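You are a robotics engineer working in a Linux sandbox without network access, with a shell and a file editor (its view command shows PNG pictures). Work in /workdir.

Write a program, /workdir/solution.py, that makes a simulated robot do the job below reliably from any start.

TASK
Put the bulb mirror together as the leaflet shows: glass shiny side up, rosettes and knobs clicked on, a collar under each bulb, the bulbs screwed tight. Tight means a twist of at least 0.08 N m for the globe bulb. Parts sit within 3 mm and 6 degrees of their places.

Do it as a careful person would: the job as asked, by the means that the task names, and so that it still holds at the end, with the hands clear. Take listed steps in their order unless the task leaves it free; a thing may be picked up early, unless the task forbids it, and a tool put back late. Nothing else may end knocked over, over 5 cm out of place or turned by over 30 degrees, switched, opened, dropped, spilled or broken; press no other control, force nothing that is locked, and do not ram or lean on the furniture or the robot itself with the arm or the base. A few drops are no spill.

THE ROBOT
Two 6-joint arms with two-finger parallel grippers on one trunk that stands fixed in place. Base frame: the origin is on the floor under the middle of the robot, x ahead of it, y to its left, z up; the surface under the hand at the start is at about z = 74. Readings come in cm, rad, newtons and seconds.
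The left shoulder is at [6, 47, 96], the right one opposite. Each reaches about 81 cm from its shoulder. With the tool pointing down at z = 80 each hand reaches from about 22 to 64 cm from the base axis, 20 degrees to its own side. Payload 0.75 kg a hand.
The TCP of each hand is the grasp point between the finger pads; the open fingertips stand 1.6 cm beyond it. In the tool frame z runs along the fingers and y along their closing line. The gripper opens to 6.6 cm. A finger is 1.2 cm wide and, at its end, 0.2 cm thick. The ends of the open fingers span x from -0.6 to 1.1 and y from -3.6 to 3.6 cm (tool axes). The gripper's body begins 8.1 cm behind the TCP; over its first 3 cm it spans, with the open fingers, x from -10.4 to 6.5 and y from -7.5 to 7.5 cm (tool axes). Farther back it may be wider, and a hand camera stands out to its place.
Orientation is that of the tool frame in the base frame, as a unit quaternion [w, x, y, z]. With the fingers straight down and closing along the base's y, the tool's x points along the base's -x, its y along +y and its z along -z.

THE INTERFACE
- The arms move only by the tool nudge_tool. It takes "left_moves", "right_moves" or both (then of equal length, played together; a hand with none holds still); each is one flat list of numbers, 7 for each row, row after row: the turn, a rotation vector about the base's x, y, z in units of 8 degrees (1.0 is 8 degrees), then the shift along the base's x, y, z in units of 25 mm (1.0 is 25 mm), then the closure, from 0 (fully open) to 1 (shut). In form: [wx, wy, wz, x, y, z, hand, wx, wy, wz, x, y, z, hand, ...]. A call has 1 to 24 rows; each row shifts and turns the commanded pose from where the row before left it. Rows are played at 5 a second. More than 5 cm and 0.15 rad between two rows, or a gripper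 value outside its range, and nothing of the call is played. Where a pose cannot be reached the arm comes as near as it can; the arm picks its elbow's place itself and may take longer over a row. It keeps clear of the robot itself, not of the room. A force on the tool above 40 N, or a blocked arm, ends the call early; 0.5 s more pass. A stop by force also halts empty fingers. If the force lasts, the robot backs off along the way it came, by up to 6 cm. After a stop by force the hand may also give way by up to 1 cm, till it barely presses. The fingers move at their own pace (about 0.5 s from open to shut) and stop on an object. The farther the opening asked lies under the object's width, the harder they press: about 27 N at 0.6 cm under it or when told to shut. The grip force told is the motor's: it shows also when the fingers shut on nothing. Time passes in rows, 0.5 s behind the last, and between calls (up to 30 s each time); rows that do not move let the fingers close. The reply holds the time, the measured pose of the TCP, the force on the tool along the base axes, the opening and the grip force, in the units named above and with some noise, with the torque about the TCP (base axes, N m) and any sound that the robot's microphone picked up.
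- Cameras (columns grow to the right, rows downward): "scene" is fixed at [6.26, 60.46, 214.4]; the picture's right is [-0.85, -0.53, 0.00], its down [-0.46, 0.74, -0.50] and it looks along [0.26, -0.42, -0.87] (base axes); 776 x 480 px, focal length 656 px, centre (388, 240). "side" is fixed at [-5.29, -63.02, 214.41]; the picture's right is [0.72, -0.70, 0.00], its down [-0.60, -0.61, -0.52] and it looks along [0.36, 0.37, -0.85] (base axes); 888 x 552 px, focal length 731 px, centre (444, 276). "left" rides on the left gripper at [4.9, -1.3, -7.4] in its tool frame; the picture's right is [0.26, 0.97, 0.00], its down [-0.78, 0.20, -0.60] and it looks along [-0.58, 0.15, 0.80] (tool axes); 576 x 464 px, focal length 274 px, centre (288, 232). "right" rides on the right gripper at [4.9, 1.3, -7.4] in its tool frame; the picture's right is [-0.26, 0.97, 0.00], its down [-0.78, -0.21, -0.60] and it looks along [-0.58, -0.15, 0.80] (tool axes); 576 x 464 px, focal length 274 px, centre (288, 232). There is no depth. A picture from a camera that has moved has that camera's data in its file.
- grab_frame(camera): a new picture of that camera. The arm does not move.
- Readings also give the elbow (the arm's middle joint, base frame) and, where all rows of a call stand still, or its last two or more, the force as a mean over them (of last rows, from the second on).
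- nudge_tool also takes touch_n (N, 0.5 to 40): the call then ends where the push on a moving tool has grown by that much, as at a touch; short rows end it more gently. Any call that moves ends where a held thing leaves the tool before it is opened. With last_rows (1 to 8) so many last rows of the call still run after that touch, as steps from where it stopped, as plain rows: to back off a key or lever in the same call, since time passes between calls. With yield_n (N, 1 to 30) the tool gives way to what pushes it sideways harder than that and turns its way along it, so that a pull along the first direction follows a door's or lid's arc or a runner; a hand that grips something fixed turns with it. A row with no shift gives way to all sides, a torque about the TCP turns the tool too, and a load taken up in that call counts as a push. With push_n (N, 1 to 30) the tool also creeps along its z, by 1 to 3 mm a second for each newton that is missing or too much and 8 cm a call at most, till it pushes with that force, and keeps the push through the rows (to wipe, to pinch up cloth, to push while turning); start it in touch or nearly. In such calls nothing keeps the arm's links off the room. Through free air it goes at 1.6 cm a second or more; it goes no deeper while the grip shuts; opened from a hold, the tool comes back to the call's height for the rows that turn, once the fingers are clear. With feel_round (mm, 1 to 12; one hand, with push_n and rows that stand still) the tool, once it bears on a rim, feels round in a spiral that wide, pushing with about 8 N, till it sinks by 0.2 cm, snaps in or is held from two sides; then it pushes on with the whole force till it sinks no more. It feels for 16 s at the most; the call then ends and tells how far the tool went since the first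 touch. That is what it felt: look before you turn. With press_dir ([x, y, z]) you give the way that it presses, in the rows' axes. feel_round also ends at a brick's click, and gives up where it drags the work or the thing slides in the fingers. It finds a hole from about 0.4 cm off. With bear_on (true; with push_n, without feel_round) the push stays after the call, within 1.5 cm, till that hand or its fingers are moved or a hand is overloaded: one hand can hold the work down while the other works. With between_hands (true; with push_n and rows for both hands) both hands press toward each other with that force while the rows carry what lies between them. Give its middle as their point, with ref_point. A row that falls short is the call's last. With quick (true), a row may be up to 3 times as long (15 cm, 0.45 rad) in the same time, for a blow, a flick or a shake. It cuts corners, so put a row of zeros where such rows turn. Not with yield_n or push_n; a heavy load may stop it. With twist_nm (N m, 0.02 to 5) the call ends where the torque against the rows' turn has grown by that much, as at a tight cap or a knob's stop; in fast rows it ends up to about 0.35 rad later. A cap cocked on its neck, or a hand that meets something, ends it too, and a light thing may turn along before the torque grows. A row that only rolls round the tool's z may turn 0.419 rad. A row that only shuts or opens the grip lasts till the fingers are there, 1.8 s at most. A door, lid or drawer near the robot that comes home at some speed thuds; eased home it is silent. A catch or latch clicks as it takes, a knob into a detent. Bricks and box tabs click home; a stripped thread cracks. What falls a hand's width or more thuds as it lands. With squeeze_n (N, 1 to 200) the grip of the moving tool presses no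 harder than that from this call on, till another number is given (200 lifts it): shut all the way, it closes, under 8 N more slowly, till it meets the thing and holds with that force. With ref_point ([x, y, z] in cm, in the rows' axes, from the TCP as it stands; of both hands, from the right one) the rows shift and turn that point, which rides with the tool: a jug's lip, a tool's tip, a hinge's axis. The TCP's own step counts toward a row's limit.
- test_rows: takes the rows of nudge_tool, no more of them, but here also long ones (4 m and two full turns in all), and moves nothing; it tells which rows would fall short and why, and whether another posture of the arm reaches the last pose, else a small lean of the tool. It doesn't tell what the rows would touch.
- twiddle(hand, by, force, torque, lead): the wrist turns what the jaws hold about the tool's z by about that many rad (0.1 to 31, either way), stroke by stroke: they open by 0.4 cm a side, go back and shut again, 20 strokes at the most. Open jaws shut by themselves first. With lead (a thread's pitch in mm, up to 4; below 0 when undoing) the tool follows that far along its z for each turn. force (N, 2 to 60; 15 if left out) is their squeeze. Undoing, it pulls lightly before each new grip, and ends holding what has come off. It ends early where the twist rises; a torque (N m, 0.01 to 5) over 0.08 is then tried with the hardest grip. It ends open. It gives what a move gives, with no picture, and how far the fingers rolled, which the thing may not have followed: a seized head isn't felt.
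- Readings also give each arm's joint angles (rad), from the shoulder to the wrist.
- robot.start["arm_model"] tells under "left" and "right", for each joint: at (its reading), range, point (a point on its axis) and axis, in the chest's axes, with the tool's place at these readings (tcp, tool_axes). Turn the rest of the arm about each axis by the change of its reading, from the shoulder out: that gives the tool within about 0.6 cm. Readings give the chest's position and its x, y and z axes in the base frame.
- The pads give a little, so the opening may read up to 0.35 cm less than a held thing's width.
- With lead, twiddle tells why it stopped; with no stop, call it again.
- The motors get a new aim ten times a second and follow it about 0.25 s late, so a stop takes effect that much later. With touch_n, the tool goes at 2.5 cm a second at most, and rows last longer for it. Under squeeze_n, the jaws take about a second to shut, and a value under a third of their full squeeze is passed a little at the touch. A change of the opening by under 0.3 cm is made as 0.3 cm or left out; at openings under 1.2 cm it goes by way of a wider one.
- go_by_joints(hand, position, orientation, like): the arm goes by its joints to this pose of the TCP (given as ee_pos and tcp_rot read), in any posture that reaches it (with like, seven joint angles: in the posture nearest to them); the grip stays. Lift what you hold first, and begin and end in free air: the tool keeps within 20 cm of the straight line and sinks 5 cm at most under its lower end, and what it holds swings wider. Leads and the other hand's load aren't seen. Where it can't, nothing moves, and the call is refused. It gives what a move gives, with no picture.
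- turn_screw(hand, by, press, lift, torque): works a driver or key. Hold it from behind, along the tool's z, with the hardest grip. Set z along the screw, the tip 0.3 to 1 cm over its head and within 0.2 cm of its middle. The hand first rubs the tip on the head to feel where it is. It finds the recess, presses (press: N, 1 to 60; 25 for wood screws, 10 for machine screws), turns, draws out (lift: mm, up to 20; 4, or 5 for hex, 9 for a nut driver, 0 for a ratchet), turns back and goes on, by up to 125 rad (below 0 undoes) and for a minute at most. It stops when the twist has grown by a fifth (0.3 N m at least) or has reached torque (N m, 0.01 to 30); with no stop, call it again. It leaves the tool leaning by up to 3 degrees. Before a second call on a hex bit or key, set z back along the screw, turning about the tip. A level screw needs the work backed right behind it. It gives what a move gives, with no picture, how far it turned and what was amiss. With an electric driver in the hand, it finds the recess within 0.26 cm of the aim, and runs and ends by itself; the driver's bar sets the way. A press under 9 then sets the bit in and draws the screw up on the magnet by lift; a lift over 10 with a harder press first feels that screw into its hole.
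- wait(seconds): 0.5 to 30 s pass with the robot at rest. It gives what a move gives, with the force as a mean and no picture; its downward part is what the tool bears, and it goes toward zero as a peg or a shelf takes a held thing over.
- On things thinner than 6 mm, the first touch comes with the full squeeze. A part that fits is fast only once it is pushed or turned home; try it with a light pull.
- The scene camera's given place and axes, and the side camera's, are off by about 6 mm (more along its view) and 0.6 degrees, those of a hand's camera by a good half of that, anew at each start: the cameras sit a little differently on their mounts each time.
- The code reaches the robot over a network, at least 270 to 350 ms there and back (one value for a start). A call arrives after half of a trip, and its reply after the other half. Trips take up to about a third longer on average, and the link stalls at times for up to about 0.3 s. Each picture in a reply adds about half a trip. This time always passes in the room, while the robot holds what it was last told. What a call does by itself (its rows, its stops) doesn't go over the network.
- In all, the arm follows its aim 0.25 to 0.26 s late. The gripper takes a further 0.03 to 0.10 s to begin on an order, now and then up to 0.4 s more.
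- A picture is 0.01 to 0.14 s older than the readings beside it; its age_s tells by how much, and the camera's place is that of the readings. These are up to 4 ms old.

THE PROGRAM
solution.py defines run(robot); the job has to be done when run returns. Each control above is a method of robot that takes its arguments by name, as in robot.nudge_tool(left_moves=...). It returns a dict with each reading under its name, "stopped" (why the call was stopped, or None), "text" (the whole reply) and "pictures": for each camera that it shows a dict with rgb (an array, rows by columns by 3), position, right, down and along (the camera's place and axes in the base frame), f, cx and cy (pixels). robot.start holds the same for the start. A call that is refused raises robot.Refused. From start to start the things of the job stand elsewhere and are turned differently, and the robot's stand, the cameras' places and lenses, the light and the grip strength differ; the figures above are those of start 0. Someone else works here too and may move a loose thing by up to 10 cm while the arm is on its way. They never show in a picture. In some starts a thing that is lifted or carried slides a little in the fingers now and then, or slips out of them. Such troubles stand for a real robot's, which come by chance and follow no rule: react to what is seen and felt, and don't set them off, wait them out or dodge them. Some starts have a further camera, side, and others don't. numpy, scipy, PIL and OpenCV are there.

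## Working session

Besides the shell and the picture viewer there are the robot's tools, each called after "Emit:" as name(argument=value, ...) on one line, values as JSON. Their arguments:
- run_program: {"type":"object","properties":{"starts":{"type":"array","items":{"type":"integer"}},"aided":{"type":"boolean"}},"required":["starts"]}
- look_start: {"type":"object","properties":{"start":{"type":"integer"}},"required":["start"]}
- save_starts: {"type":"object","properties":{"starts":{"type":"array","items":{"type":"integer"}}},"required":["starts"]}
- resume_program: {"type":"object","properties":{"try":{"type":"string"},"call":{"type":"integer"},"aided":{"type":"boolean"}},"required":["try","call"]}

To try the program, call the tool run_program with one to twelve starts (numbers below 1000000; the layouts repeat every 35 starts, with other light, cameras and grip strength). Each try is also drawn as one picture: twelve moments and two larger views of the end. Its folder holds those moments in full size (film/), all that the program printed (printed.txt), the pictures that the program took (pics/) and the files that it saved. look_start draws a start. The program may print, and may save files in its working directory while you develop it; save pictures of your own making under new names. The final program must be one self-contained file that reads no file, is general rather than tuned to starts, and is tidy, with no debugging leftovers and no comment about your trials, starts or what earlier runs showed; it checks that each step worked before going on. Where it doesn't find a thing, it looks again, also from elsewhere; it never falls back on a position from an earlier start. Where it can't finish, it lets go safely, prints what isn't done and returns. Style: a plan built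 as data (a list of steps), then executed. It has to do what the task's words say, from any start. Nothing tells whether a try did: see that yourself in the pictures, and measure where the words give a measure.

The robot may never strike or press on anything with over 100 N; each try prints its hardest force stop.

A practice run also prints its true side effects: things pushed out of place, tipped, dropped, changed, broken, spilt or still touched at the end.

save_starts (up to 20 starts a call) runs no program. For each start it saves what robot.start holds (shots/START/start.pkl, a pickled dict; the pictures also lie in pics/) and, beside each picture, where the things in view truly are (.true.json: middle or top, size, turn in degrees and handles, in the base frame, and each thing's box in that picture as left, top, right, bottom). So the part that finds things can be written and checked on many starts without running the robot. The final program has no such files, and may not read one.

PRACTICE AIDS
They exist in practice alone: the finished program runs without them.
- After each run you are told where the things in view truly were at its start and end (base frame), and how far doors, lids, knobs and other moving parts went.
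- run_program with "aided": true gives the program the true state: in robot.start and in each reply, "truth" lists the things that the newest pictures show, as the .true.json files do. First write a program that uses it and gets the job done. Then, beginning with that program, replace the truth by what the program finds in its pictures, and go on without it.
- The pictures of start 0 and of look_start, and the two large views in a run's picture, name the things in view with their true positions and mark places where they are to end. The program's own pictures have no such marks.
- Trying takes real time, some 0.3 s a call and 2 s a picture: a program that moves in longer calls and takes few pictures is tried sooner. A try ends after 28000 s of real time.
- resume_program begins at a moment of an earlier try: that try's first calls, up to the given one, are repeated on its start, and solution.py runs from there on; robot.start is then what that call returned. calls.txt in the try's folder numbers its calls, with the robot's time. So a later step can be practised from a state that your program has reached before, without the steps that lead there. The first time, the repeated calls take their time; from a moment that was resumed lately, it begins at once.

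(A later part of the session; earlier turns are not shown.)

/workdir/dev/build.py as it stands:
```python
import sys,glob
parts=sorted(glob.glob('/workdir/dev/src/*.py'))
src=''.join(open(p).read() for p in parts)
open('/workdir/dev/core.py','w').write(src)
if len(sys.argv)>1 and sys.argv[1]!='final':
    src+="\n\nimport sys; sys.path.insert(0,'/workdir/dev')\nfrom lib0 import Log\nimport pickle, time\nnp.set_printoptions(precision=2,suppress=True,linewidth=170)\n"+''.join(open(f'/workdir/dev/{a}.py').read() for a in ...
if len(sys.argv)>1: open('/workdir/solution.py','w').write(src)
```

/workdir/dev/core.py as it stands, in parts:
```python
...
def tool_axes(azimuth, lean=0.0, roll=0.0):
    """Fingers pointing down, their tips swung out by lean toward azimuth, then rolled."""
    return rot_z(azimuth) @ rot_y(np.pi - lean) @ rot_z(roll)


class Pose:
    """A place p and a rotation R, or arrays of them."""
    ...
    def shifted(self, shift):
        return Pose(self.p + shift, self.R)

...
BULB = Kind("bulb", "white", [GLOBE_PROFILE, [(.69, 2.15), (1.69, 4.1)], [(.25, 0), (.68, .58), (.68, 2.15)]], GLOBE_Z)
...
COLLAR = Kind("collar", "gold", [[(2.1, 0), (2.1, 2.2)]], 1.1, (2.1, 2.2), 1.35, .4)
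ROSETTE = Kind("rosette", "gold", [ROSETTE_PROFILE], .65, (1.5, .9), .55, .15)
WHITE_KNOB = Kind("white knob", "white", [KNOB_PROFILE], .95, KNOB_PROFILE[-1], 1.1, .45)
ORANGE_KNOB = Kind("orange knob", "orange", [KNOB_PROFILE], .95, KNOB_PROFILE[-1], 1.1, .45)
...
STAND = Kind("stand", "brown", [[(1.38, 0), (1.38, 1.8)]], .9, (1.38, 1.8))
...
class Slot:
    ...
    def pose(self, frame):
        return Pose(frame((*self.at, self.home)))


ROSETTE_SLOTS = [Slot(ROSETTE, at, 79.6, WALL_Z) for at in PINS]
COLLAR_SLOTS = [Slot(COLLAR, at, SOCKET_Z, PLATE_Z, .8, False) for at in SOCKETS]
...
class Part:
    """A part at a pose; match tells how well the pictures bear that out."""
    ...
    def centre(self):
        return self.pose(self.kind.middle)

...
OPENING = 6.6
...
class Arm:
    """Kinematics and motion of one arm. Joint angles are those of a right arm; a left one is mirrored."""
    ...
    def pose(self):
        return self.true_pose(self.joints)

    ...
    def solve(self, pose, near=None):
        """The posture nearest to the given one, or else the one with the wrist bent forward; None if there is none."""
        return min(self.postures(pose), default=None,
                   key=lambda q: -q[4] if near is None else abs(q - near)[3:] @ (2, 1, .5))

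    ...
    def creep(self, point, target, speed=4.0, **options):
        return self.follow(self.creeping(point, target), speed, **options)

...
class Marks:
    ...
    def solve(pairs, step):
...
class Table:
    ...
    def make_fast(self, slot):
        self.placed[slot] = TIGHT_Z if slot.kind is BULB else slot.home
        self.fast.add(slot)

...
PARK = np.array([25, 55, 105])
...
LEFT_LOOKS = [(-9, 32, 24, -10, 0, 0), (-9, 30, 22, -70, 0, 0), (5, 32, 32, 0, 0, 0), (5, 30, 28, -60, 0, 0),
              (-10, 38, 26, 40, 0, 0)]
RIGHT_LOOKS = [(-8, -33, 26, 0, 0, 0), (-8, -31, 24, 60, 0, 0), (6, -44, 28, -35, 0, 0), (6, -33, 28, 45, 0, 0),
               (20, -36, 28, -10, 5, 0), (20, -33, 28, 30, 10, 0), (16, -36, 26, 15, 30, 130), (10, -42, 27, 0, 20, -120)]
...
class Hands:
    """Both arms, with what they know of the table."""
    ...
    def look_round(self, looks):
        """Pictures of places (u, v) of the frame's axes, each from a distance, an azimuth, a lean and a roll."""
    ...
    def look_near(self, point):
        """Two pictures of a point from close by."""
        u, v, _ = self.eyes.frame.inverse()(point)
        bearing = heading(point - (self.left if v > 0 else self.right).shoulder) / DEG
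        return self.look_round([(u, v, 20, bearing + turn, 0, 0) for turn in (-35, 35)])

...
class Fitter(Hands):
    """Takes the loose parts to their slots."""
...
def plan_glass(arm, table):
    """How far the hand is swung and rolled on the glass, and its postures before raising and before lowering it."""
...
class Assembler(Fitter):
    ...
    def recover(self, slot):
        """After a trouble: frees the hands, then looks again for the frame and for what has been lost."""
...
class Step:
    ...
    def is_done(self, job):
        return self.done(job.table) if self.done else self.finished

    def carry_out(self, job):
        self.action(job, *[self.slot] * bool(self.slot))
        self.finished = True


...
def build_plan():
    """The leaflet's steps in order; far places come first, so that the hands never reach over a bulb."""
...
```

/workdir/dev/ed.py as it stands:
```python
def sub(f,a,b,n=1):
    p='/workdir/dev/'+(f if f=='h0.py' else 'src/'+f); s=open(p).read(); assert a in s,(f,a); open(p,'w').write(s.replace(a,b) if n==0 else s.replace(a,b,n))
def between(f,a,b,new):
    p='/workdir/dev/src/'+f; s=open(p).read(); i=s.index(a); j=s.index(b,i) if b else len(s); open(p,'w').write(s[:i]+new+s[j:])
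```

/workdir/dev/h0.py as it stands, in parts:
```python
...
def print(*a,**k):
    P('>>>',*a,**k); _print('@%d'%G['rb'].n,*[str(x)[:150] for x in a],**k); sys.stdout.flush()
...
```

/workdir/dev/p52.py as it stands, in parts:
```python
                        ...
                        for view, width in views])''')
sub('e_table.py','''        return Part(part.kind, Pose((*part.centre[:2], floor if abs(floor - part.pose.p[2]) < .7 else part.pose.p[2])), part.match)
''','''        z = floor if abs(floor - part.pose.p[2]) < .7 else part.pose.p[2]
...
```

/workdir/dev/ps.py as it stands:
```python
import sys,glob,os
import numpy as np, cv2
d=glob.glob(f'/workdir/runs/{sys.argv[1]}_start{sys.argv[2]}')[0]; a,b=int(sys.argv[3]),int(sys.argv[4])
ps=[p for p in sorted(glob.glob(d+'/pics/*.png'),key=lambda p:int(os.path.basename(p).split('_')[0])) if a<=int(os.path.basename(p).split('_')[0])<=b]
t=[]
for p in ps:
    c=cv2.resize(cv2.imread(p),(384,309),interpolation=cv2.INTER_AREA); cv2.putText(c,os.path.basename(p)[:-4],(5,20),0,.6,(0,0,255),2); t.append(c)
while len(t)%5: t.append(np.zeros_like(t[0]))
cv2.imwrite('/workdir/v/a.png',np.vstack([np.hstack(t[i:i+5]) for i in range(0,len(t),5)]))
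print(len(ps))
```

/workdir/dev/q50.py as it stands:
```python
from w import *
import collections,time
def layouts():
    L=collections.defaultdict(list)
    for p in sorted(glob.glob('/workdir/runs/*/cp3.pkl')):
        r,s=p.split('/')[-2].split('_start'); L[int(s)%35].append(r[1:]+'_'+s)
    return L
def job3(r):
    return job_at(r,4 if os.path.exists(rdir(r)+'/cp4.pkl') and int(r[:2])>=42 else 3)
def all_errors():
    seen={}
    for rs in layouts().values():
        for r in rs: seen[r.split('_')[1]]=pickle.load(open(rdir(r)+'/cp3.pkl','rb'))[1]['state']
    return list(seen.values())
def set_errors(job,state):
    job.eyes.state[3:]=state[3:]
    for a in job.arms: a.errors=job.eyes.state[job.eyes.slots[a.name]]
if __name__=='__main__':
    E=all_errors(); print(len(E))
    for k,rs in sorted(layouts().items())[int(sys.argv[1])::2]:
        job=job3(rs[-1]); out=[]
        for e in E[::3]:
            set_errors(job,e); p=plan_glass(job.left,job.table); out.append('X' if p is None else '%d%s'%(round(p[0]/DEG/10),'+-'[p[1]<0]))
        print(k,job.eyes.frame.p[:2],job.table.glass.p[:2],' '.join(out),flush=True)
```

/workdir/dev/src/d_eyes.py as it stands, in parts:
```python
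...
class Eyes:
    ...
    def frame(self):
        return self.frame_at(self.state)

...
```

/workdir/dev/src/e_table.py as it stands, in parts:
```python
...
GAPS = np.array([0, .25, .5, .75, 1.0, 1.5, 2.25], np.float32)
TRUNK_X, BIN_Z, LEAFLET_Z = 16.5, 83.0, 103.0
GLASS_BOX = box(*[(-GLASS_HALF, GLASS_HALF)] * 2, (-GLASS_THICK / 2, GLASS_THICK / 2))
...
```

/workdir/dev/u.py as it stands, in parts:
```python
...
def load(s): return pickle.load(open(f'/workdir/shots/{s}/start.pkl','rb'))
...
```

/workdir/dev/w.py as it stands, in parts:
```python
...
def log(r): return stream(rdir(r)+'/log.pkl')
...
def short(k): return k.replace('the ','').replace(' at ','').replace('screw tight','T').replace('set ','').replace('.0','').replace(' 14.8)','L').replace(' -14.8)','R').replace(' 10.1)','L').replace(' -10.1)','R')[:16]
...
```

```bash
cd /workdir/dev; cat > p53.py <<'EOF'
from ed import *
sub('e_table.py','TRUNK_X, BIN_Z, LEAFLET_Z = 16.5,','TRUNK_X, BIN_Z, LEAFLET_Z = 13.5,')
EOF
PYTHONPATH=. python3 p53.py; echo '{"*":{"tries":3,"last":3},"702":{"last":5}}' > cfg.json; python3 build.py h0; python3 /workdir/dev/ps.py 045 701 1041 1133
```

```text
22
```

Emit:
run_program(starts=[216,185,195,196,199,202,205,207,208,209,702,703], aided=true)

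```text
start 216: the program ran to its end; ended at 151 s after 71 calls; force stops 0; side effects: none; picture: runs/046_start216/film.png
truly, at the start (base frame, cm): bulb mirror frame middle [45.0, 4.3, 76.8], turned -90.0 degrees; square looking glass middle [50.5, 36.3, 76.8], turned -90.0 degrees; bulb collar middle [40.8, -20.9, 75.9], turned -90.0 degrees; bulb collar middle [36.8, -27.5, 75.9], turned -42.0 degrees; bulb collar middle [41.6, -35.3, 75.9], turned 82.0 degrees; bulb collar middle [28.5, -19.8, 75.7], turned 37.0 degrees; bulb collar middle [28.3, -27.1, 75.6], turned 74.0 degrees; bulb collar middle [31.4, -34.9, 75.9], turned 48.0 degrees; globe bulb middle [66.2, -35.5, 75.7], turned -163.0 degrees; globe bulb middle [62.3, -38.3, 75.7], turned -10.0 degrees; globe bulb middle [71.2, -22.4, 75.7], turned -31.0 degrees; globe bulb middle [49.8, -20.9, 78.6], turned -90.0 degrees; globe bulb middle [49.8, -27.5, 78.6], turned -90.0 degrees; globe bulb middle [49.8, -34.1, 78.6], turned -90.0 degrees; corner rosette middle [36.4, 44.6, 75.5], turned 21.0 degrees; corner rosette middle [37.4, 38.9, 75.5], turned -90.0 degrees
truly, at the end (base frame, cm): bulb mirror frame middle [45.0, 4.3, 76.8], turned -90.0 degrees; square looking glass middle [50.5, 36.3, 76.8], turned -90.0 degrees; bulb collar middle [40.8, -20.9, 75.9], turned -90.0 degrees; bulb collar middle [36.8, -27.5, 75.9], turned -42.0 degrees; bulb collar middle [41.6, -35.3, 75.9], turned 82.0 degrees; bulb collar middle [28.5, -19.8, 75.7], turned 37.0 degrees; bulb collar middle [28.3, -27.1, 75.6], turned 74.0 degrees; bulb collar middle [31.4, -34.9, 75.9], turned 48.0 degrees; globe bulb middle [66.2, -35.5, 75.7], turned -163.0 degrees; globe bulb middle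 [62.3, -38.3, 75.7], turned -10.0 degrees; globe bulb middle [71.2, -22.4, 75.7], turned -31.0 degrees; globe bulb middle [49.8, -20.9, 78.6], turned -90.0 degrees; globe bulb middle [49.8, -27.5, 78.6], turned -90.0 degrees; globe bulb middle [49.8, -34.1, 78.6], turned -90.0 degrees; corner rosette middle [36.4, 44.6, 75.5], turned 21.0 degrees; corner rosette middle [37.4, 38.9, 75.5], turned -90.0 degrees
@71 left [] cpu 14

start 185: the program ran to its end; ended at 150 s after 71 calls; force stops 0; side effects: none; picture: runs/046_start185/film.png
truly, at the start (base frame, cm): bulb mirror frame middle [45.0, 4.3, 76.8], turned -90.0 degrees; square looking glass middle [50.5, 36.3, 76.8], turned -90.0 degrees; bulb collar middle [40.4, -20.7, 75.9], turned -91.0 degrees; bulb collar middle [42.2, -27.0, 75.9], turned 35.0 degrees; bulb collar middle [40.2, -33.9, 75.9], turned -91.0 degrees; bulb collar middle [30.0, -18.7, 75.9], turned -8.0 degrees; bulb collar middle [33.3, -27.3, 75.9], turned -91.0 degrees; bulb collar middle [34.4, -38.0, 75.7], turned 168.0 degrees; globe bulb middle [65.5, -22.4, 75.7], turned -131.0 degrees; globe bulb middle [68.2, -32.8, 75.7], turned -48.0 degrees; globe bulb middle [53.4, -42.5, 75.7], turned 172.0 degrees; globe bulb middle [48.2, -17.8, 76.5], turned 3.0 degrees; globe bulb middle [49.3, -27.4, 78.6], turned -91.0 degrees; globe bulb middle [45.8, -38.3, 76.3], turned -119.0 degrees; corner rosette middle [37.4, 44.2, 75.5], turned -90.0 degrees; corner rosette middle [37.4, 38.9, 75.5], turned -90.0 degrees
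truly, at the end (base frame, cm): bulb mirror frame middle [45.0, 4.3, 76.8], turned -90.0 degrees; square looking glass middle [50.5, 36.3, 76.8], turned -90.0 degrees; bulb collar middle [40.4, -20.7, 75.9], turned -91.0 degrees; bulb collar middle [42.2, -27.0, 75.9], turned 35.0 degrees; bulb collar middle [40.2, -33.9, 75.9], turned -91.0 degrees; bulb collar middle [30.0, -18.7, 75.9], turned -8.0 degrees; bulb collar middle [33.3, -27.3, 75.9], turned -91.0 degrees; bulb collar middle [34.4, -38.0, 75.7], turned 168.0 degrees; globe bulb middle [65.5, -22.4, 75.7], turned -131.0 degrees; globe bulb middle [68.2, -32.8, 75.7], turned -48.0 degrees; globe bulb middle [53.4, -42.5, 75.7], turned 172.0 degrees; globe bulb middle [48.2, -17.8, 76.5], turned 3.0 degrees; globe bulb middle [49.3, -27.4, 78.6], turned -91.0 degrees; globe bulb middle [45.8, -38.3, 76.3], turned -119.0 degrees; corner rosette middle [37.4, 44.2, 75.5], turned -90.0 degrees; corner rosette middle [37.4, 38.9, 75.5], turned -90.0 degrees
@71 left [] cpu 14

start 195: the program ran to its end; ended at 151 s after 71 calls; force stops 0; side effects: none; picture: runs/046_start195/film.png
truly, at the start (base frame, cm): bulb mirror frame middle [45.0, 4.3, 76.8], turned -90.0 degrees; square looking glass middle [50.5, 36.3, 76.8], turned -90.0 degrees; bulb collar middle [39.9, -18.1, 75.9], turned 135.0 degrees; bulb collar middle [41.5, -25.2, 75.9], turned 117.0 degrees; bulb collar middle [43.4, -35.6, 75.9], turned -118.0 degrees; bulb collar middle [33.4, -18.2, 75.9], turned -94.0 degrees; bulb collar middle [33.8, -27.5, 75.9], turned -90.0 degrees; bulb collar middle [29.4, -38.6, 75.6], turned 36.0 degrees; globe bulb middle [70.3, -39.0, 75.7], turned 1.0 degrees;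 globe bulb middle [71.5, -25.0, 75.7], turned -13.0 degrees; globe bulb middle [57.9, -24.9, 78.6], turned -99.0 degrees; globe bulb middle [49.8, -20.9, 78.6], turned -90.0 degrees; globe bulb middle [49.8, -27.5, 78.6], turned -90.0 degrees; globe bulb middle [49.8, -34.1, 78.6], turned -90.0 degrees; corner rosette middle [37.4, 44.2, 75.5], turned -90.0 degrees; corner rosette middle [37.4, 38.9, 75.5], turned -90.0 degrees
truly, at the end (base frame, cm): bulb mirror frame middle [45.0, 4.3, 76.8], turned -90.0 degrees; square looking glass middle [50.5, 36.3, 76.8], turned -90.0 degrees; bulb collar middle [39.9, -18.1, 75.9], turned 135.0 degrees; bulb collar middle [41.5, -25.2, 75.9], turned 117.0 degrees; bulb collar middle [43.4, -35.6, 75.9], turned -118.0 degrees; bulb collar middle [33.4, -18.2, 75.9], turned -94.0 degrees; bulb collar middle [33.8, -27.5, 75.9], turned -90.0 degrees; bulb collar middle [29.4, -38.6, 75.6], turned 36.0 degrees; globe bulb middle [70.3, -39.0, 75.7], turned 1.0 degrees; globe bulb middle [71.5, -25.0, 75.7], turned -13.0 degrees; globe bulb middle [57.9, -24.9, 78.6], turned -99.0 degrees; globe bulb middle [49.8, -20.9, 78.6], turned -90.0 degrees; globe bulb middle [49.8, -27.5, 78.6], turned -90.0 degrees; globe bulb middle [49.8, -34.1, 78.6], turned -90.0 degrees; corner rosette middle [37.4, 44.2, 75.5], turned -90.0 degrees; corner rosette middle [37.4, 38.9, 75.5], turned -90.0 degrees
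@71 left [] cpu 16

start 196: the program ran to its end; ended at 157 s after 71 calls; force stops 0; side effects: none; picture: runs/046_start196/film.png
truly, at the start (base frame, cm): bulb mirror frame middle [48.2, 5.5, 76.8], turned -87.0 degrees; square looking glass middle [50.5, 36.3, 76.8], turned -90.0 degrees; bulb collar middle [41.7, -20.0, 75.9], turned 9.0 degrees; bulb collar middle [40.8, -27.5, 75.9], turned -90.0 degrees; bulb collar middle [40.8, -34.1, 75.9], turned -90.0 degrees; bulb collar middle [29.4, -17.2, 75.6], turned 81.0 degrees; bulb collar middle [33.8, -27.5, 75.9], turned -90.0 degrees; bulb collar middle [29.0, -33.6, 75.8], turned 161.0 degrees; globe bulb middle [56.8, -20.9, 78.6], turned -90.0 degrees; globe bulb middle [69.2, -26.0, 75.7], turned -56.0 degrees; globe bulb middle [65.4, -35.1, 75.7], turned 54.0 degrees; globe bulb middle [55.9, -15.7, 76.0], turned 67.0 degrees; globe bulb middle [49.8, -27.5, 78.6], turned -90.0 degrees; globe bulb middle [50.5, -40.5, 75.7], turned -79.0 degrees; corner rosette middle [38.7, 45.4, 75.5], turned 89.0 degrees; corner rosette middle [37.4, 39.0, 75.5], turned -90.0 degrees
truly, at the end (base frame, cm): bulb mirror frame middle [48.2, 5.5, 76.8], turned -87.0 degrees; square looking glass middle [50.5, 36.3, 76.8], turned -90.0 degrees; bulb collar middle [41.7, -20.0, 75.9], turned 9.0 degrees; bulb collar middle [40.8, -27.5, 75.9], turned -90.0 degrees; bulb collar middle [40.8, -34.1, 75.9], turned -90.0 degrees; bulb collar middle [29.4, -17.2, 75.6], turned 81.0 degrees; bulb collar middle [33.8, -27.5, 75.9], turned -90.0 degrees; bulb collar middle [29.0, -33.6, 75.8], turned 161.0 degrees; globe bulb middle [56.8, -20.9, 78.6], turned -90.0 degrees; globe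 bulb middle [69.2, -26.0, 75.7], turned -56.0 degrees; globe bulb middle [65.4, -35.1, 75.7], turned 54.0 degrees; globe bulb middle [55.9, -15.7, 76.0], turned 67.0 degrees; globe bulb middle [49.8, -27.5, 78.6], turned -90.0 degrees; globe bulb middle [50.5, -40.5, 75.7], turned -79.0 degrees; corner rosette middle [38.7, 45.4, 75.5], turned 89.0 degrees; corner rosette middle [37.4, 39.0, 75.5], turned -90.0 degrees
@71 left [] cpu 18

start 199: the program ran to its end; ended at 156 s after 71 calls; force stops 0; side effects: none; picture: runs/046_start199/film.png
truly, at the start (base frame, cm): bulb mirror frame middle [43.5, 4.8, 76.8], turned -88.0 degrees; square looking glass middle [50.5, 36.3, 76.8], turned -90.0 degrees; bulb collar middle [43.6, -19.6, 75.9], turned 111.0 degrees; bulb collar middle [40.8, -27.5, 75.9], turned -90.0 degrees; bulb collar middle [40.8, -34.1, 75.9], turned -90.0 degrees; bulb collar middle [37.6, -19.4, 75.9], turned 93.0 degrees; bulb collar middle [33.8, -27.5, 75.9], turned -90.0 degrees; bulb collar middle [28.6, -33.9, 75.7], turned -153.0 degrees; globe bulb middle [69.7, -26.9, 75.7], turned -26.0 degrees; globe bulb middle [58.1, -15.4, 75.7], turned 91.0 degrees; globe bulb middle [63.4, -27.1, 75.7], turned -1.0 degrees; globe bulb middle [49.8, -20.9, 78.6], turned -90.0 degrees; globe bulb middle [44.8, -28.4, 76.5], turned 162.0 degrees; globe bulb middle [51.9, -43.1, 75.7], turned -98.0 degrees; corner rosette middle [29.9, 38.4, 75.5], turned -153.0 degrees; corner rosette middle [38.9, 45.6, 75.5], turned 114.0 degrees
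truly, at the end (base frame, cm): bulb mirror frame middle [43.5, 4.8, 76.8], turned -88.0 degrees; square looking glass middle [50.5, 36.3, 76.8], turned -90.0 degrees; bulb collar middle [43.6, -19.6, 75.9], turned 111.0 degrees; bulb collar middle [40.8, -27.5, 75.9], turned -90.0 degrees; bulb collar middle [40.8, -34.1, 75.9], turned -90.0 degrees; bulb collar middle [37.6, -19.4, 75.9], turned 93.0 degrees; bulb collar middle [33.8, -27.5, 75.9], turned -90.0 degrees; bulb collar middle [28.6, -33.9, 75.7], turned -153.0 degrees; globe bulb middle [69.7, -26.9, 75.7], turned -26.0 degrees; globe bulb middle [58.1, -15.4, 75.7], turned 91.0 degrees; globe bulb middle [63.4, -27.1, 75.7], turned -1.0 degrees; globe bulb middle [49.8, -20.9, 78.6], turned -90.0 degrees; globe bulb middle [44.8, -28.4, 76.5], turned 162.0 degrees; globe bulb middle [51.9, -43.1, 75.7], turned -98.0 degrees; corner rosette middle [29.9, 38.4, 75.5], turned -153.0 degrees; corner rosette middle [38.9, 45.6, 75.5], turned 114.0 degrees
@71 left [] cpu 14

start 202: the program ran to its end; ended at 157 s after 71 calls; force stops 0; side effects: none; picture: runs/046_start202/film.png
truly, at the start (base frame, cm): bulb mirror frame middle [47.0, 4.5, 76.8], turned -88.0 degrees; square looking glass middle [50.7, 37.9, 76.8], turned -87.0 degrees; bulb collar middle [42.7, -19.5, 75.9], turned 17.0 degrees; bulb collar middle [39.9, -28.4, 75.9], turned 123.0 degrees; bulb collar middle [41.2, -36.8, 75.9], turned 51.0 degrees; bulb collar middle [32.0, -21.3, 75.9], turned -42.0 degrees; bulb collar middle [33.8, -27.5, 75.9], turned -90.0 degrees; bulb collar middle [29.4, -38.3, 75.6], turned 145.0 degrees; globe bulb middle [56.8, -20.9, 78.6], turned -90.0 degrees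; globe bulb middle [67.5, -27.5, 75.7], turned 24.0 degrees; globe bulb middle [55.7, -31.1, 76.5], turned -61.0 degrees; globe bulb middle [49.8, -20.9, 78.6], turned -90.0 degrees; globe bulb middle [49.8, -27.5, 78.6], turned -90.0 degrees; globe bulb middle [49.8, -34.1, 78.6], turned -90.0 degrees; corner rosette middle [37.2, 45.2, 75.5], turned -87.0 degrees; corner rosette middle [37.4, 39.9, 75.5], turned -87.0 degrees
truly, at the end (base frame, cm): bulb mirror frame middle [47.0, 4.5, 76.8], turned -88.0 degrees; square looking glass middle [50.7, 37.9, 76.8], turned -87.0 degrees; bulb collar middle [42.7, -19.5, 75.9], turned 17.0 degrees; bulb collar middle [39.9, -28.4, 75.9], turned 123.0 degrees; bulb collar middle [41.2, -36.8, 75.9], turned 51.0 degrees; bulb collar middle [32.0, -21.3, 75.9], turned -42.0 degrees; bulb collar middle [33.8, -27.5, 75.9], turned -90.0 degrees; bulb collar middle [29.4, -38.3, 75.6], turned 145.0 degrees; globe bulb middle [56.8, -20.9, 78.6], turned -90.0 degrees; globe bulb middle [67.5, -27.5, 75.7], turned 24.0 degrees; globe bulb middle [55.7, -31.1, 76.5], turned -61.0 degrees; globe bulb middle [49.8, -20.9, 78.6], turned -90.0 degrees; globe bulb middle [49.8, -27.5, 78.6], turned -90.0 degrees; globe bulb middle [49.8, -34.1, 78.6], turned -90.0 degrees; corner rosette middle [37.2, 45.2, 75.5], turned -87.0 degrees; corner rosette middle [37.4, 39.9, 75.5], turned -87.0 degrees
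@71 left [] cpu 16

start 205: the program ran to its end; ended at 150 s after 71 calls; force stops 0; side effects: none; picture: runs/046_start205/film.png
truly, at the start (base frame, cm): bulb mirror frame middle [45.2, 4.9, 76.8], turned -90.0 degrees; square looking glass middle [50.5, 36.3, 76.8], turned -90.0 degrees; bulb collar middle [43.5, -19.2, 75.9], turned -94.0 degrees; bulb collar middle [40.8, -27.5, 75.9], turned -90.0 degrees; bulb collar middle [35.9, -19.7, 75.9], turned 70.0 degrees; bulb collar middle [28.9, -21.6, 75.8], turned 75.0 degrees; bulb collar middle [32.1, -28.5, 75.9], turned -119.0 degrees; bulb collar middle [28.8, -34.7, 75.7], turned 177.0 degrees; globe bulb middle [65.0, -16.4, 75.7], turned 48.0 degrees; globe bulb middle [63.8, -22.9, 75.7], turned 92.0 degrees; globe bulb middle [68.1, -35.6, 75.7], turned 64.0 degrees; globe bulb middle [49.8, -20.9, 78.6], turned -90.0 degrees; globe bulb middle [49.8, -27.5, 78.6], turned -90.0 degrees; globe bulb middle [57.0, -41.7, 75.7], turned 158.0 degrees; corner rosette middle [37.4, 44.2, 75.5], turned -90.0 degrees; corner rosette middle [28.9, 44.3, 75.3], turned 111.0 degrees
truly, at the end (base frame, cm): bulb mirror frame middle [45.2, 4.9, 76.8], turned -90.0 degrees; square looking glass middle [50.5, 36.3, 76.8], turned -90.0 degrees; bulb collar middle [43.5, -19.2, 75.9], turned -94.0 degrees; bulb collar middle [40.8, -27.5, 75.9], turned -90.0 degrees; bulb collar middle [35.9, -19.7, 75.9], turned 70.0 degrees; bulb collar middle [28.9, -21.6, 75.8], turned 75.0 degrees; bulb collar middle [32.1, -28.5, 75.9], turned -119.0 degrees; bulb collar middle [28.8, -34.7, 75.7], turned 177.0 degrees; globe bulb middle [65.0, -16.4, 75.7], turned 48.0 degrees; globe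 bulb middle [63.8, -22.9, 75.7], turned 92.0 degrees; globe bulb middle [68.1, -35.6, 75.7], turned 64.0 degrees; globe bulb middle [49.8, -20.9, 78.6], turned -90.0 degrees; globe bulb middle [49.8, -27.5, 78.6], turned -90.0 degrees; globe bulb middle [57.0, -41.7, 75.7], turned 158.0 degrees; corner rosette middle [37.4, 44.2, 75.5], turned -90.0 degrees; corner rosette middle [28.9, 44.3, 75.3], turned 111.0 degrees
@71 left [] cpu 18

start 207: the program ran to its end; ended at 148 s after 71 calls; force stops 0; side effects: none; picture: runs/046_start207/film.png
truly, at the start (base frame, cm): bulb mirror frame middle [44.4, 4.8, 76.8], turned -91.0 degrees; square looking glass middle [50.5, 36.3, 76.8], turned -90.0 degrees; bulb collar middle [41.8, -19.0, 75.9], turned -80.0 degrees; bulb collar middle [40.8, -27.5, 75.9], turned -90.0 degrees; bulb collar middle [40.8, -34.1, 75.9], turned -90.0 degrees; bulb collar middle [34.4, -18.0, 75.9], turned -129.0 degrees; bulb collar middle [28.5, -31.9, 75.7], turned -152.0 degrees; bulb collar middle [35.1, -38.4, 75.7], turned 84.0 degrees; globe bulb middle [56.8, -20.9, 78.6], turned -90.0 degrees; globe bulb middle [56.8, -27.5, 78.6], turned -90.0 degrees; globe bulb middle [64.7, -37.3, 75.7], turned -41.0 degrees; globe bulb middle [49.8, -20.9, 78.6], turned -90.0 degrees; globe bulb middle [49.8, -27.5, 78.6], turned -90.0 degrees; globe bulb middle [49.8, -34.1, 78.6], turned -90.0 degrees; corner rosette middle [37.4, 44.2, 75.5], turned -90.0 degrees; corner rosette middle [30.8, 45.8, 75.5], turned -123.0 degrees
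truly, at the end (base frame, cm): bulb mirror frame middle [44.4, 4.8, 76.8], turned -91.0 degrees; square looking glass middle [50.5, 36.3, 76.8], turned -90.0 degrees; bulb collar middle [41.8, -19.0, 75.9], turned -80.0 degrees; bulb collar middle [40.8, -27.5, 75.9], turned -90.0 degrees; bulb collar middle [40.8, -34.1, 75.9], turned -90.0 degrees; bulb collar middle [34.4, -18.0, 75.9], turned -129.0 degrees; bulb collar middle [28.5, -31.9, 75.7], turned -152.0 degrees; bulb collar middle [35.1, -38.4, 75.7], turned 84.0 degrees; globe bulb middle [56.8, -20.9, 78.6], turned -90.0 degrees; globe bulb middle [56.8, -27.5, 78.6], turned -90.0 degrees; globe bulb middle [64.7, -37.3, 75.7], turned -41.0 degrees; globe bulb middle [49.8, -20.9, 78.6], turned -90.0 degrees; globe bulb middle [49.8, -27.5, 78.6], turned -90.0 degrees; globe bulb middle [49.8, -34.1, 78.6], turned -90.0 degrees; corner rosette middle [37.4, 44.2, 75.5], turned -90.0 degrees; corner rosette middle [30.8, 45.8, 75.5], turned -123.0 degrees
@71 left [] cpu 14

start 208: the program ran to its end; ended at 152 s after 71 calls; force stops 0; side effects: none; picture: runs/046_start208/film.png
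truly, at the start (base frame, cm): bulb mirror frame middle [45.0, 4.3, 76.8], turned -90.0 degrees; square looking glass middle [53.8, 37.8, 76.8], turned -87.0 degrees; bulb collar middle [40.8, -20.9, 75.9], turned -90.0 degrees; bulb collar middle [40.8, -27.5, 75.9], turned -90.0 degrees; bulb collar middle [40.4, -36.4, 75.9], turned 146.0 degrees; bulb collar middle [30.2, -17.8, 75.7], turned -19.0 degrees; bulb collar middle [33.8, -27.5, 75.9], turned -90.0 degrees; bulb collar middle [33.8, -34.1, 75.9], turned -90.0 degrees; globe bulb middle [71.0, -29.0, 75.7], turned 36.0 degrees; globe bulb middle [56.5, -23.8, 76.5], turned -158.0 degrees; globe bulb middle [56.8, -34.1, 78.6], turned -90.0 degrees; globe bulb middle [49.8, -20.9, 78.6], turned -90.0 degrees; globe bulb middle [49.8, -27.5, 78.6], turned -90.0 degrees; globe bulb middle [49.8, -34.1, 78.6], turned -90.0 degrees; corner rosette middle [35.0, 45.4, 75.5], turned 158.0 degrees; corner rosette middle [40.5, 39.7, 75.5], turned -87.0 degrees
truly, at the end (base frame, cm): bulb mirror frame middle [45.0, 4.3, 76.8], turned -90.0 degrees; square looking glass middle [53.8, 37.8, 76.8], turned -87.0 degrees; bulb collar middle [40.8, -20.9, 75.9], turned -90.0 degrees; bulb collar middle [40.8, -27.5, 75.9], turned -90.0 degrees; bulb collar middle [40.4, -36.4, 75.9], turned 146.0 degrees; bulb collar middle [30.2, -17.8, 75.7], turned -19.0 degrees; bulb collar middle [33.8, -27.5, 75.9], turned -90.0 degrees; bulb collar middle [33.8, -34.1, 75.9], turned -90.0 degrees; globe bulb middle [71.0, -29.0, 75.7], turned 36.0 degrees; globe bulb middle [56.5, -23.8, 76.5], turned -158.0 degrees; globe bulb middle [56.8, -34.1, 78.6], turned -90.0 degrees; globe bulb middle [49.8, -20.9, 78.6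], turned -90.0 degrees; globe bulb middle [49.8, -27.5, 78.6], turned -90.0 degrees; globe bulb middle [49.8, -34.1, 78.6], turned -90.0 degrees; corner rosette middle [35.0, 45.4, 75.5], turned 158.0 degrees; corner rosette middle [40.5, 39.7, 75.5], turned -87.0 degrees
@71 left [] cpu 16

start 209: the program ran to its end; ended at 160 s after 71 calls; force stops 0; side effects: none; picture: runs/046_start209/film.png
truly, at the start (base frame, cm): bulb mirror frame middle [45.0, 4.3, 76.8], turned -90.0 degrees; square looking glass middle [52.9, 36.3, 76.8], turned -91.0 degrees; bulb collar middle [38.8, -17.9, 75.9], turned 115.0 degrees; bulb collar middle [40.8, -27.5, 75.9], turned -90.0 degrees; bulb collar middle [41.9, -38.0, 75.8], turned -149.0 degrees; bulb collar middle [32.3, -17.9, 75.9], turned -13.0 degrees; bulb collar middle [33.8, -27.5, 75.9], turned -90.0 degrees; bulb collar middle [33.8, -34.1, 75.9], turned -90.0 degrees; globe bulb middle [57.4, -39.7, 76.0], turned 109.0 degrees; globe bulb middle [62.7, -23.1, 76.0], turned -154.0 degrees; globe bulb middle [67.9, -29.7, 75.7], turned 56.0 degrees; globe bulb middle [46.2, -19.1, 77.1], turned 144.0 degrees; globe bulb middle [49.8, -27.5, 78.6], turned -90.0 degrees; globe bulb middle [49.8, -34.1, 78.6], turned -90.0 degrees; corner rosette middle [40.7, 43.0, 75.5], turned 44.0 degrees; corner rosette middle [32.6, 38.9, 75.5], turned 22.0 degrees
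truly, at the end (base frame, cm): bulb mirror frame middle [45.0, 4.3, 76.8], turned -90.0 degrees; square looking glass middle [52.9, 36.3, 76.8], turned -91.0 degrees; bulb collar middle [38.8, -17.9, 75.9], turned 115.0 degrees; bulb collar middle [40.8, -27.5, 75.9], turned -90.0 degrees; bulb collar middle [41.9, -38.0, 75.8], turned -149.0 degrees; bulb collar middle [32.3, -17.9, 75.9], turned -13.0 degrees; bulb collar middle [33.8, -27.5, 75.9], turned -90.0 degrees; bulb collar middle [33.8, -34.1, 75.9], turned -90.0 degrees; globe bulb middle [57.4, -39.7, 76.0], turned 109.0 degrees; globe bulb middle [62.7, -23.1, 76.0], turned -154.0 degrees; globe bulb middle [67.9, -29.7, 75.7], turned 56.0 degrees; globe bulb middle [46.2, -19.1, 77.1], turned 144.0 degrees; globe bulb middle [49.8, -27.5, 78.6], turned -90.0 degrees; globe bulb middle [49.8, -34.1, 78.6], turned -90.0 degrees; corner rosette middle [40.7, 43.0, 75.5], turned 44.0 degrees; corner rosette middle [32.6, 38.9, 75.5], turned 22.0 degrees
@71 left [] cpu 18

start 702: the program ran to its end; ended at 290 s after 125 calls; force stops 0; side effects: none; picture: runs/046_start702/film.png
truly, at the start (base frame, cm): bulb mirror frame middle [40.0, 4.3, 76.8], turned -90.0 degrees; square looking glass middle [45.5, 36.3, 76.8], turned -90.0 degrees; bulb collar middle [35.8, -20.9, 75.9], turned -90.0 degrees; bulb collar middle [35.8, -27.5, 75.9], turned -90.0 degrees; bulb collar middle [37.1, -38.7, 75.6], turned -104.0 degrees; bulb collar middle [28.8, -20.9, 75.9], turned -90.0 degrees; bulb collar middle [28.8, -27.5, 75.9], turned -90.0 degrees; bulb collar middle [28.8, -34.1, 75.9], turned -90.0 degrees; globe bulb middle [63.0, -23.5, 75.7], turned -65.0 degrees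; globe bulb middle [52.1, -30.5, 76.6], turned -23.0 degrees; globe bulb middle [52.8, -41.0, 75.7], turned 173.0 degrees; globe bulb middle [44.8, -20.9, 78.6], turned -90.0 degrees; globe bulb middle [44.8, -27.5, 78.6], turned -90.0 degrees; globe bulb middle [45.3, -37.8, 76.6], turned -65.0 degrees; corner rosette middle [28.9, 45.4, 75.5], turned -139.0 degrees; corner rosette middle [32.4, 38.9, 75.5], turned -90.0 degrees
truly, at the end (base frame, cm): bulb mirror frame middle [40.0, 4.3, 76.8], turned -90.0 degrees; square looking glass middle [42.6, 4.4, 78.6], turned -90.0 degrees; bulb collar middle [35.8, -20.9, 75.9], turned -90.0 degrees; bulb collar middle [35.8, -27.5, 75.9], turned -90.0 degrees; bulb collar middle [37.1, -38.7, 75.6], turned -104.0 degrees; bulb collar middle [28.8, -20.9, 75.9], turned -90.0 degrees; bulb collar middle [28.8, -27.5, 75.9], turned -90.0 degrees; bulb collar middle [28.8, -34.1, 75.9], turned -90.0 degrees; globe bulb middle [63.0, -23.5, 75.7], turned -65.0 degrees; globe bulb middle [52.1, -30.5, 76.6], turned -23.0 degrees; globe bulb middle [52.8, -41.0, 75.7], turned 173.0 degrees; globe bulb middle [44.8, -20.9, 78.6], turned -90.0 degrees; globe bulb middle [44.8, -27.5, 78.6], turned -90.0 degrees; globe bulb middle [45.3, -37.8, 76.6], turned -65.0 degrees; corner rosette middle [28.9, 45.4, 75.5], turned -139.0 degrees; corner rosette middle [32.4, 38.9, 75.5], turned -90.0 degrees
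@125 left [] cpu 24

start 703: the program ran to its end; ended at 152 s after 71 calls; force stops 0; side effects: none; picture: runs/046_start703/film.png
truly, at the start (base frame, cm): bulb mirror frame middle [47.6, 8.6, 76.8], turned -91.0 degrees; square looking glass middle [56.9, 41.7, 76.8], turned -90.0 degrees; bulb collar middle [45.8, -15.9, 75.9], turned -90.0 degrees; bulb collar middle [45.8, -22.5, 75.9], turned -90.0 degrees; bulb collar middle [45.8, -29.1, 75.9], turned -90.0 degrees; bulb collar middle [35.2, -14.0, 75.9], turned 41.0 degrees; bulb collar middle [38.8, -22.5, 75.9], turned -90.0 degrees; bulb collar middle [33.7, -32.0, 75.6], turned 130.0 degrees; globe bulb middle [61.8, -15.9, 78.6], turned -90.0 degrees; globe bulb middle [72.1, -12.9, 75.7], turned -22.0 degrees; globe bulb middle [66.4, -34.9, 75.7], turned -61.0 degrees; globe bulb middle [54.8, -15.9, 78.6], turned -90.0 degrees; globe bulb middle [51.2, -21.0, 76.5], turned 116.0 degrees; globe bulb middle [44.2, -34.4, 75.7], turned 122.0 degrees; corner rosette middle [43.8, 49.7, 75.5], turned -90.0 degrees; corner rosette middle [43.8, 44.4, 75.5], turned -90.0 degrees
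truly, at the end (base frame, cm): bulb mirror frame middle [47.6, 8.6, 76.8], turned -91.0 degrees; square looking glass middle [56.9, 41.7, 76.8], turned -90.0 degrees; bulb collar middle [45.8, -15.9, 75.9], turned -90.0 degrees; bulb collar middle [45.8, -22.5, 75.9], turned -90.0 degrees; bulb collar middle [45.8, -29.1, 75.9], turned -90.0 degrees; bulb collar middle [35.2, -14.0, 75.9], turned 41.0 degrees; bulb collar middle [38.8, -22.5, 75.9], turned -90.0 degrees; bulb collar middle [33.7, -32.0, 75.6], turned 130.0 degrees; globe bulb middle [61.8, -15.9, 78.6], turned -90.0 degrees; globe bulb middle [72.1, -12.9, 75.7], turned -22.0 degrees; globe bulb middle [66.4, -34.9, 75.7], turned -61.0 degrees; globe bulb middle [54.8, -15.9, 78.6], turned -90.0 degrees; globe bulb middle [51.2, -21.0, 76.5], turned 116.0 degrees; globe bulb middle [44.2, -34.4, 75.7], turned 122.0 degrees; corner rosette middle [43.8, 49.7, 75.5], turned -90.0 degrees; corner rosette middle [43.8, 44.4, 75.5], turned -90.0 degrees
@71 left [] cpu 16
```

```bash
cd /workdir/dev; cat > dry.py <<'EOF'
# planning-only dry run: perfect motion and vision
from q50 import *
import copy as cp, traceback
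RNG=np.random.default_rng(0); OUT=[]; STATE={}
class R:
    class Refused(Exception): pass
def follow(paths,speed,loaded=False,**o):
    for a,p in paths.items():
        if len(p): a.joints=np.array(p[-1]); a.command=a.joints.copy()
core.follow=follow; core.play=lambda *a,**k: None
def grip(a,w,sq=None):
    a.closure=float(np.clip(1-w/OPENING,0,1)); a.width=w if w>0 else STATE.get('w',0)
Arm.grip=grip; Arm.jump=lambda a,q: follow({a:[q]},0); Arm.relax=lambda a: None; Arm.lean_on=lambda *a: None
_f=Arm.follow
def afollow(a,path,speed=20,**o):
    if a.closure<1: a.width=OPENING*(1-a.closure)
    follow({a:path},speed)
Arm.follow=afollow
class V:
    registered=True
def look(j,arm): j.eyes.in_doubt=False; v=V(); v.tool=arm.pose; return v
Hands.look=look
def again(j,v,p):
    STATE['w']=j.hop.grip.width; STATE['last']=p
    return Part(p.kind,p.pose.shifted(RNG.normal(0,.08,3)*(1,1,0)))
Fitter.find_again=again
def check_load(j,arm,grip,least=.35): j.eyes.in_doubt=False; return True
Fitter.check_load=check_load
def set_in(j,arm,slot,offsets):
    arm.creep(arm.load.pose.p,slot.pose(j.eyes.frame).p); arm.heard='snap'; return True
Fitter.set_in=set_in; Fitter.sits_in=lambda *a: True; Fitter.offset_in=lambda *a: 0
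core.feels_tight=lambda s: len(s)>0
def closer(j,p): j.look_near(p.centre); p.match=1.0
Hands.look_closer=closer
def search(j,kind): j.look_round(LEFT_LOOKS if kind not in (COLLAR,BULB) else RIGHT_LOOKS)
Hands.search=search
_ph=core.plan_hop
def ph(*a):
    h=_ph(*a); STATE.setdefault('hops',[]).append(h); return h
core.plan_hop=ph
def dry(r,e,noise=.12,first=6,verbose=False,seed=0):
    global RNG; RNG=np.random.default_rng(seed)
    job=job3(r); job.robot=R; T=job.table; job.first_place=job.eyes.frame.p
    if e is not None: set_errors(job,e)
    for a in job.arms: a.joints=a.solve(Pose(PARK*(1,a.side,1),tool_axes(0))); a.command=a.joints.copy(); a.astray=False
    keep=[]
    for kind,n in ((BULB,6),(COLLAR,6),(ROSETTE,4),(WHITE_KNOB,1),(ORANGE_KNOB,1),(STAND,6)):
        ps=sorted([p for p in T.loose if p.kind is kind],key=lambda p:-p.match)[:n]
        if len(ps)<n and kind is not STAND: return 'lacks %s'%kind.name,job
        keep+=[Part(kind,p.pose.shifted(RNG.normal(0,noise,3)*(1,1,0)),1.0) for p in ps]
    T.loose=keep; log=[]
    if plan_glass(job.left,T) is None: log.append('GLASS')
    T.glass_seated=True; plan=build_plan()[6:]; STATE['hops']=[]
    if first>6:
        T.loose=[p for p in T.loose if p.kind not in (ROSETTE,COLLAR)]
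        for s in ROSETTE_SLOTS: T.make_fast(s)
        for s in COLLAR_SLOTS: T.placed[s]=s.home
    for step in plan:
        n=0
        while not step.is_done(job) and n<3:
            try:
                if n: job.recover(step.slot)
                step.carry_out(job)
            except Trouble as t:
                n+=1; log.append(short(step.name)+':'+str(t)[4:]+'<'+'<'.join(f.name for f in traceback.extract_tb(t.__traceback__)[::-1][1:4]))
                if verbose: traceback.print_exc(); return log,job
        if n>=3: log.append('FAIL'); break
    H=[h for h in STATE['hops'] if h]; hard=[h for h in H if h.cost>13 and h.part.kind is BULB or h.cost>16]
    return ' | '.join(dict.fromkeys(log))+' hops %d hard %s'%(len(H),[(h.part.kind.name[:3],*np.round(h.part.centre[:2]).astype(int).tolist(),round(h.cost)) for h in hard][-3:]),job
if __name__=='__main__':
    E=all_errors(); L=layouts(); part=int(sys.argv[1]); seed=int(sys.argv[2]); ks=eval(sys.argv[3]) if len(sys.argv)>3 else sorted(L)
    for i,k in list(enumerate(ks))[part::2]:
        t=time.time(); e=E[(k*7+seed*11+i)%len(E)]
        for r in L[k][::-1]:
            s,job=dry(r,e,seed=seed*100+i)
            if not s.startswith('lacks'): break
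        print(k,r,s,'%.0fs'%(time.time()-t),flush=True)
EOF
python3 build.py; cat > both.sh <<'EOF'
#!/bin/bash
f=$1; shift
(OMP_NUM_THREADS=1 python3 $f 0 "$@" > /tmp/o0 2>&1 & OMP_NUM_THREADS=1 python3 $f 1 "$@" > /tmp/o1 2>&1; wait); cat /tmp/o0 /tmp/o1 | sort -n
EOF
chmod +x both.sh; ./both.sh dry.py 0 "[1,3]"
```

```text
1 43_106 white knob(-12, :left arm finds no clear way<travel<go<carry hops 25 hard [] 80s
3 46_703  hops 27 hard [] 80s
```

```bash
cd /workdir/dev; ls; wc -l src/*
```

```text
__pycache__
ba0.pkl
ba0.py
both.sh
build.py
cfg.json
core.py
dry.py
e1.py
ed.py
ends.py
final_v1.py
fing.py
fing2.py
fric.pkl
h0.py
ih.py
k2.py
kin0.py
kin1.py
lib0.py
lint.py
p0.py
p1.py
p10.py
p11.py
p12.py
p2.py
p3.py
p4.py
p40.py
p41.py
p42.py
p43.py
p44.py
p45.py
p46.py
p47.py
p48.py
p49.py
p5.py
p50.py
p51.py
p52.py
p53.py
p6.py
p7.py
p8.py
p9.py
parts.pkl
ps.py
q1.py
q10.py
q11.py
q12.py
q13.py
q14.py
q15.py
q2.py
q20.py
q21.py
q22.py
q23.py
q24.py
q25.py
q26.py
q27.py
q28.py
q29.py
q3.py
q30.py
q31.py
q4.py
q40.py
q41.py
q42.py
q43.py
q44.py
q45.py
q46.py
q5.py
q50.py
q51.py
q6.py
q7.py
q8.py
q9.py
src
src_bak1
src_bak2
src_bak3
src_bak4
src_bak5
t1.py
t2.py
t3.py
t4.py
t5.py
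t6.py
u.py
vv.py
w.py
worlds.pkl
x0.py
x1.py
x2.py
x3.py
x30.py
x4.py
x5.py
x6.py
x7.py
x8.py
x9.py
   237 src/a_base.py
   314 src/b_arm.py
   354 src/c_vision.py
   262 src/c_vision2.py
   128 src/d_eyes.py
   199 src/e_table.py
   218 src/f_routes.py
   179 src/g_hands.py
   423 src/h_parts.py
   191 src/i_glass.py
    75 src/j_plan.py
  2580 total
```

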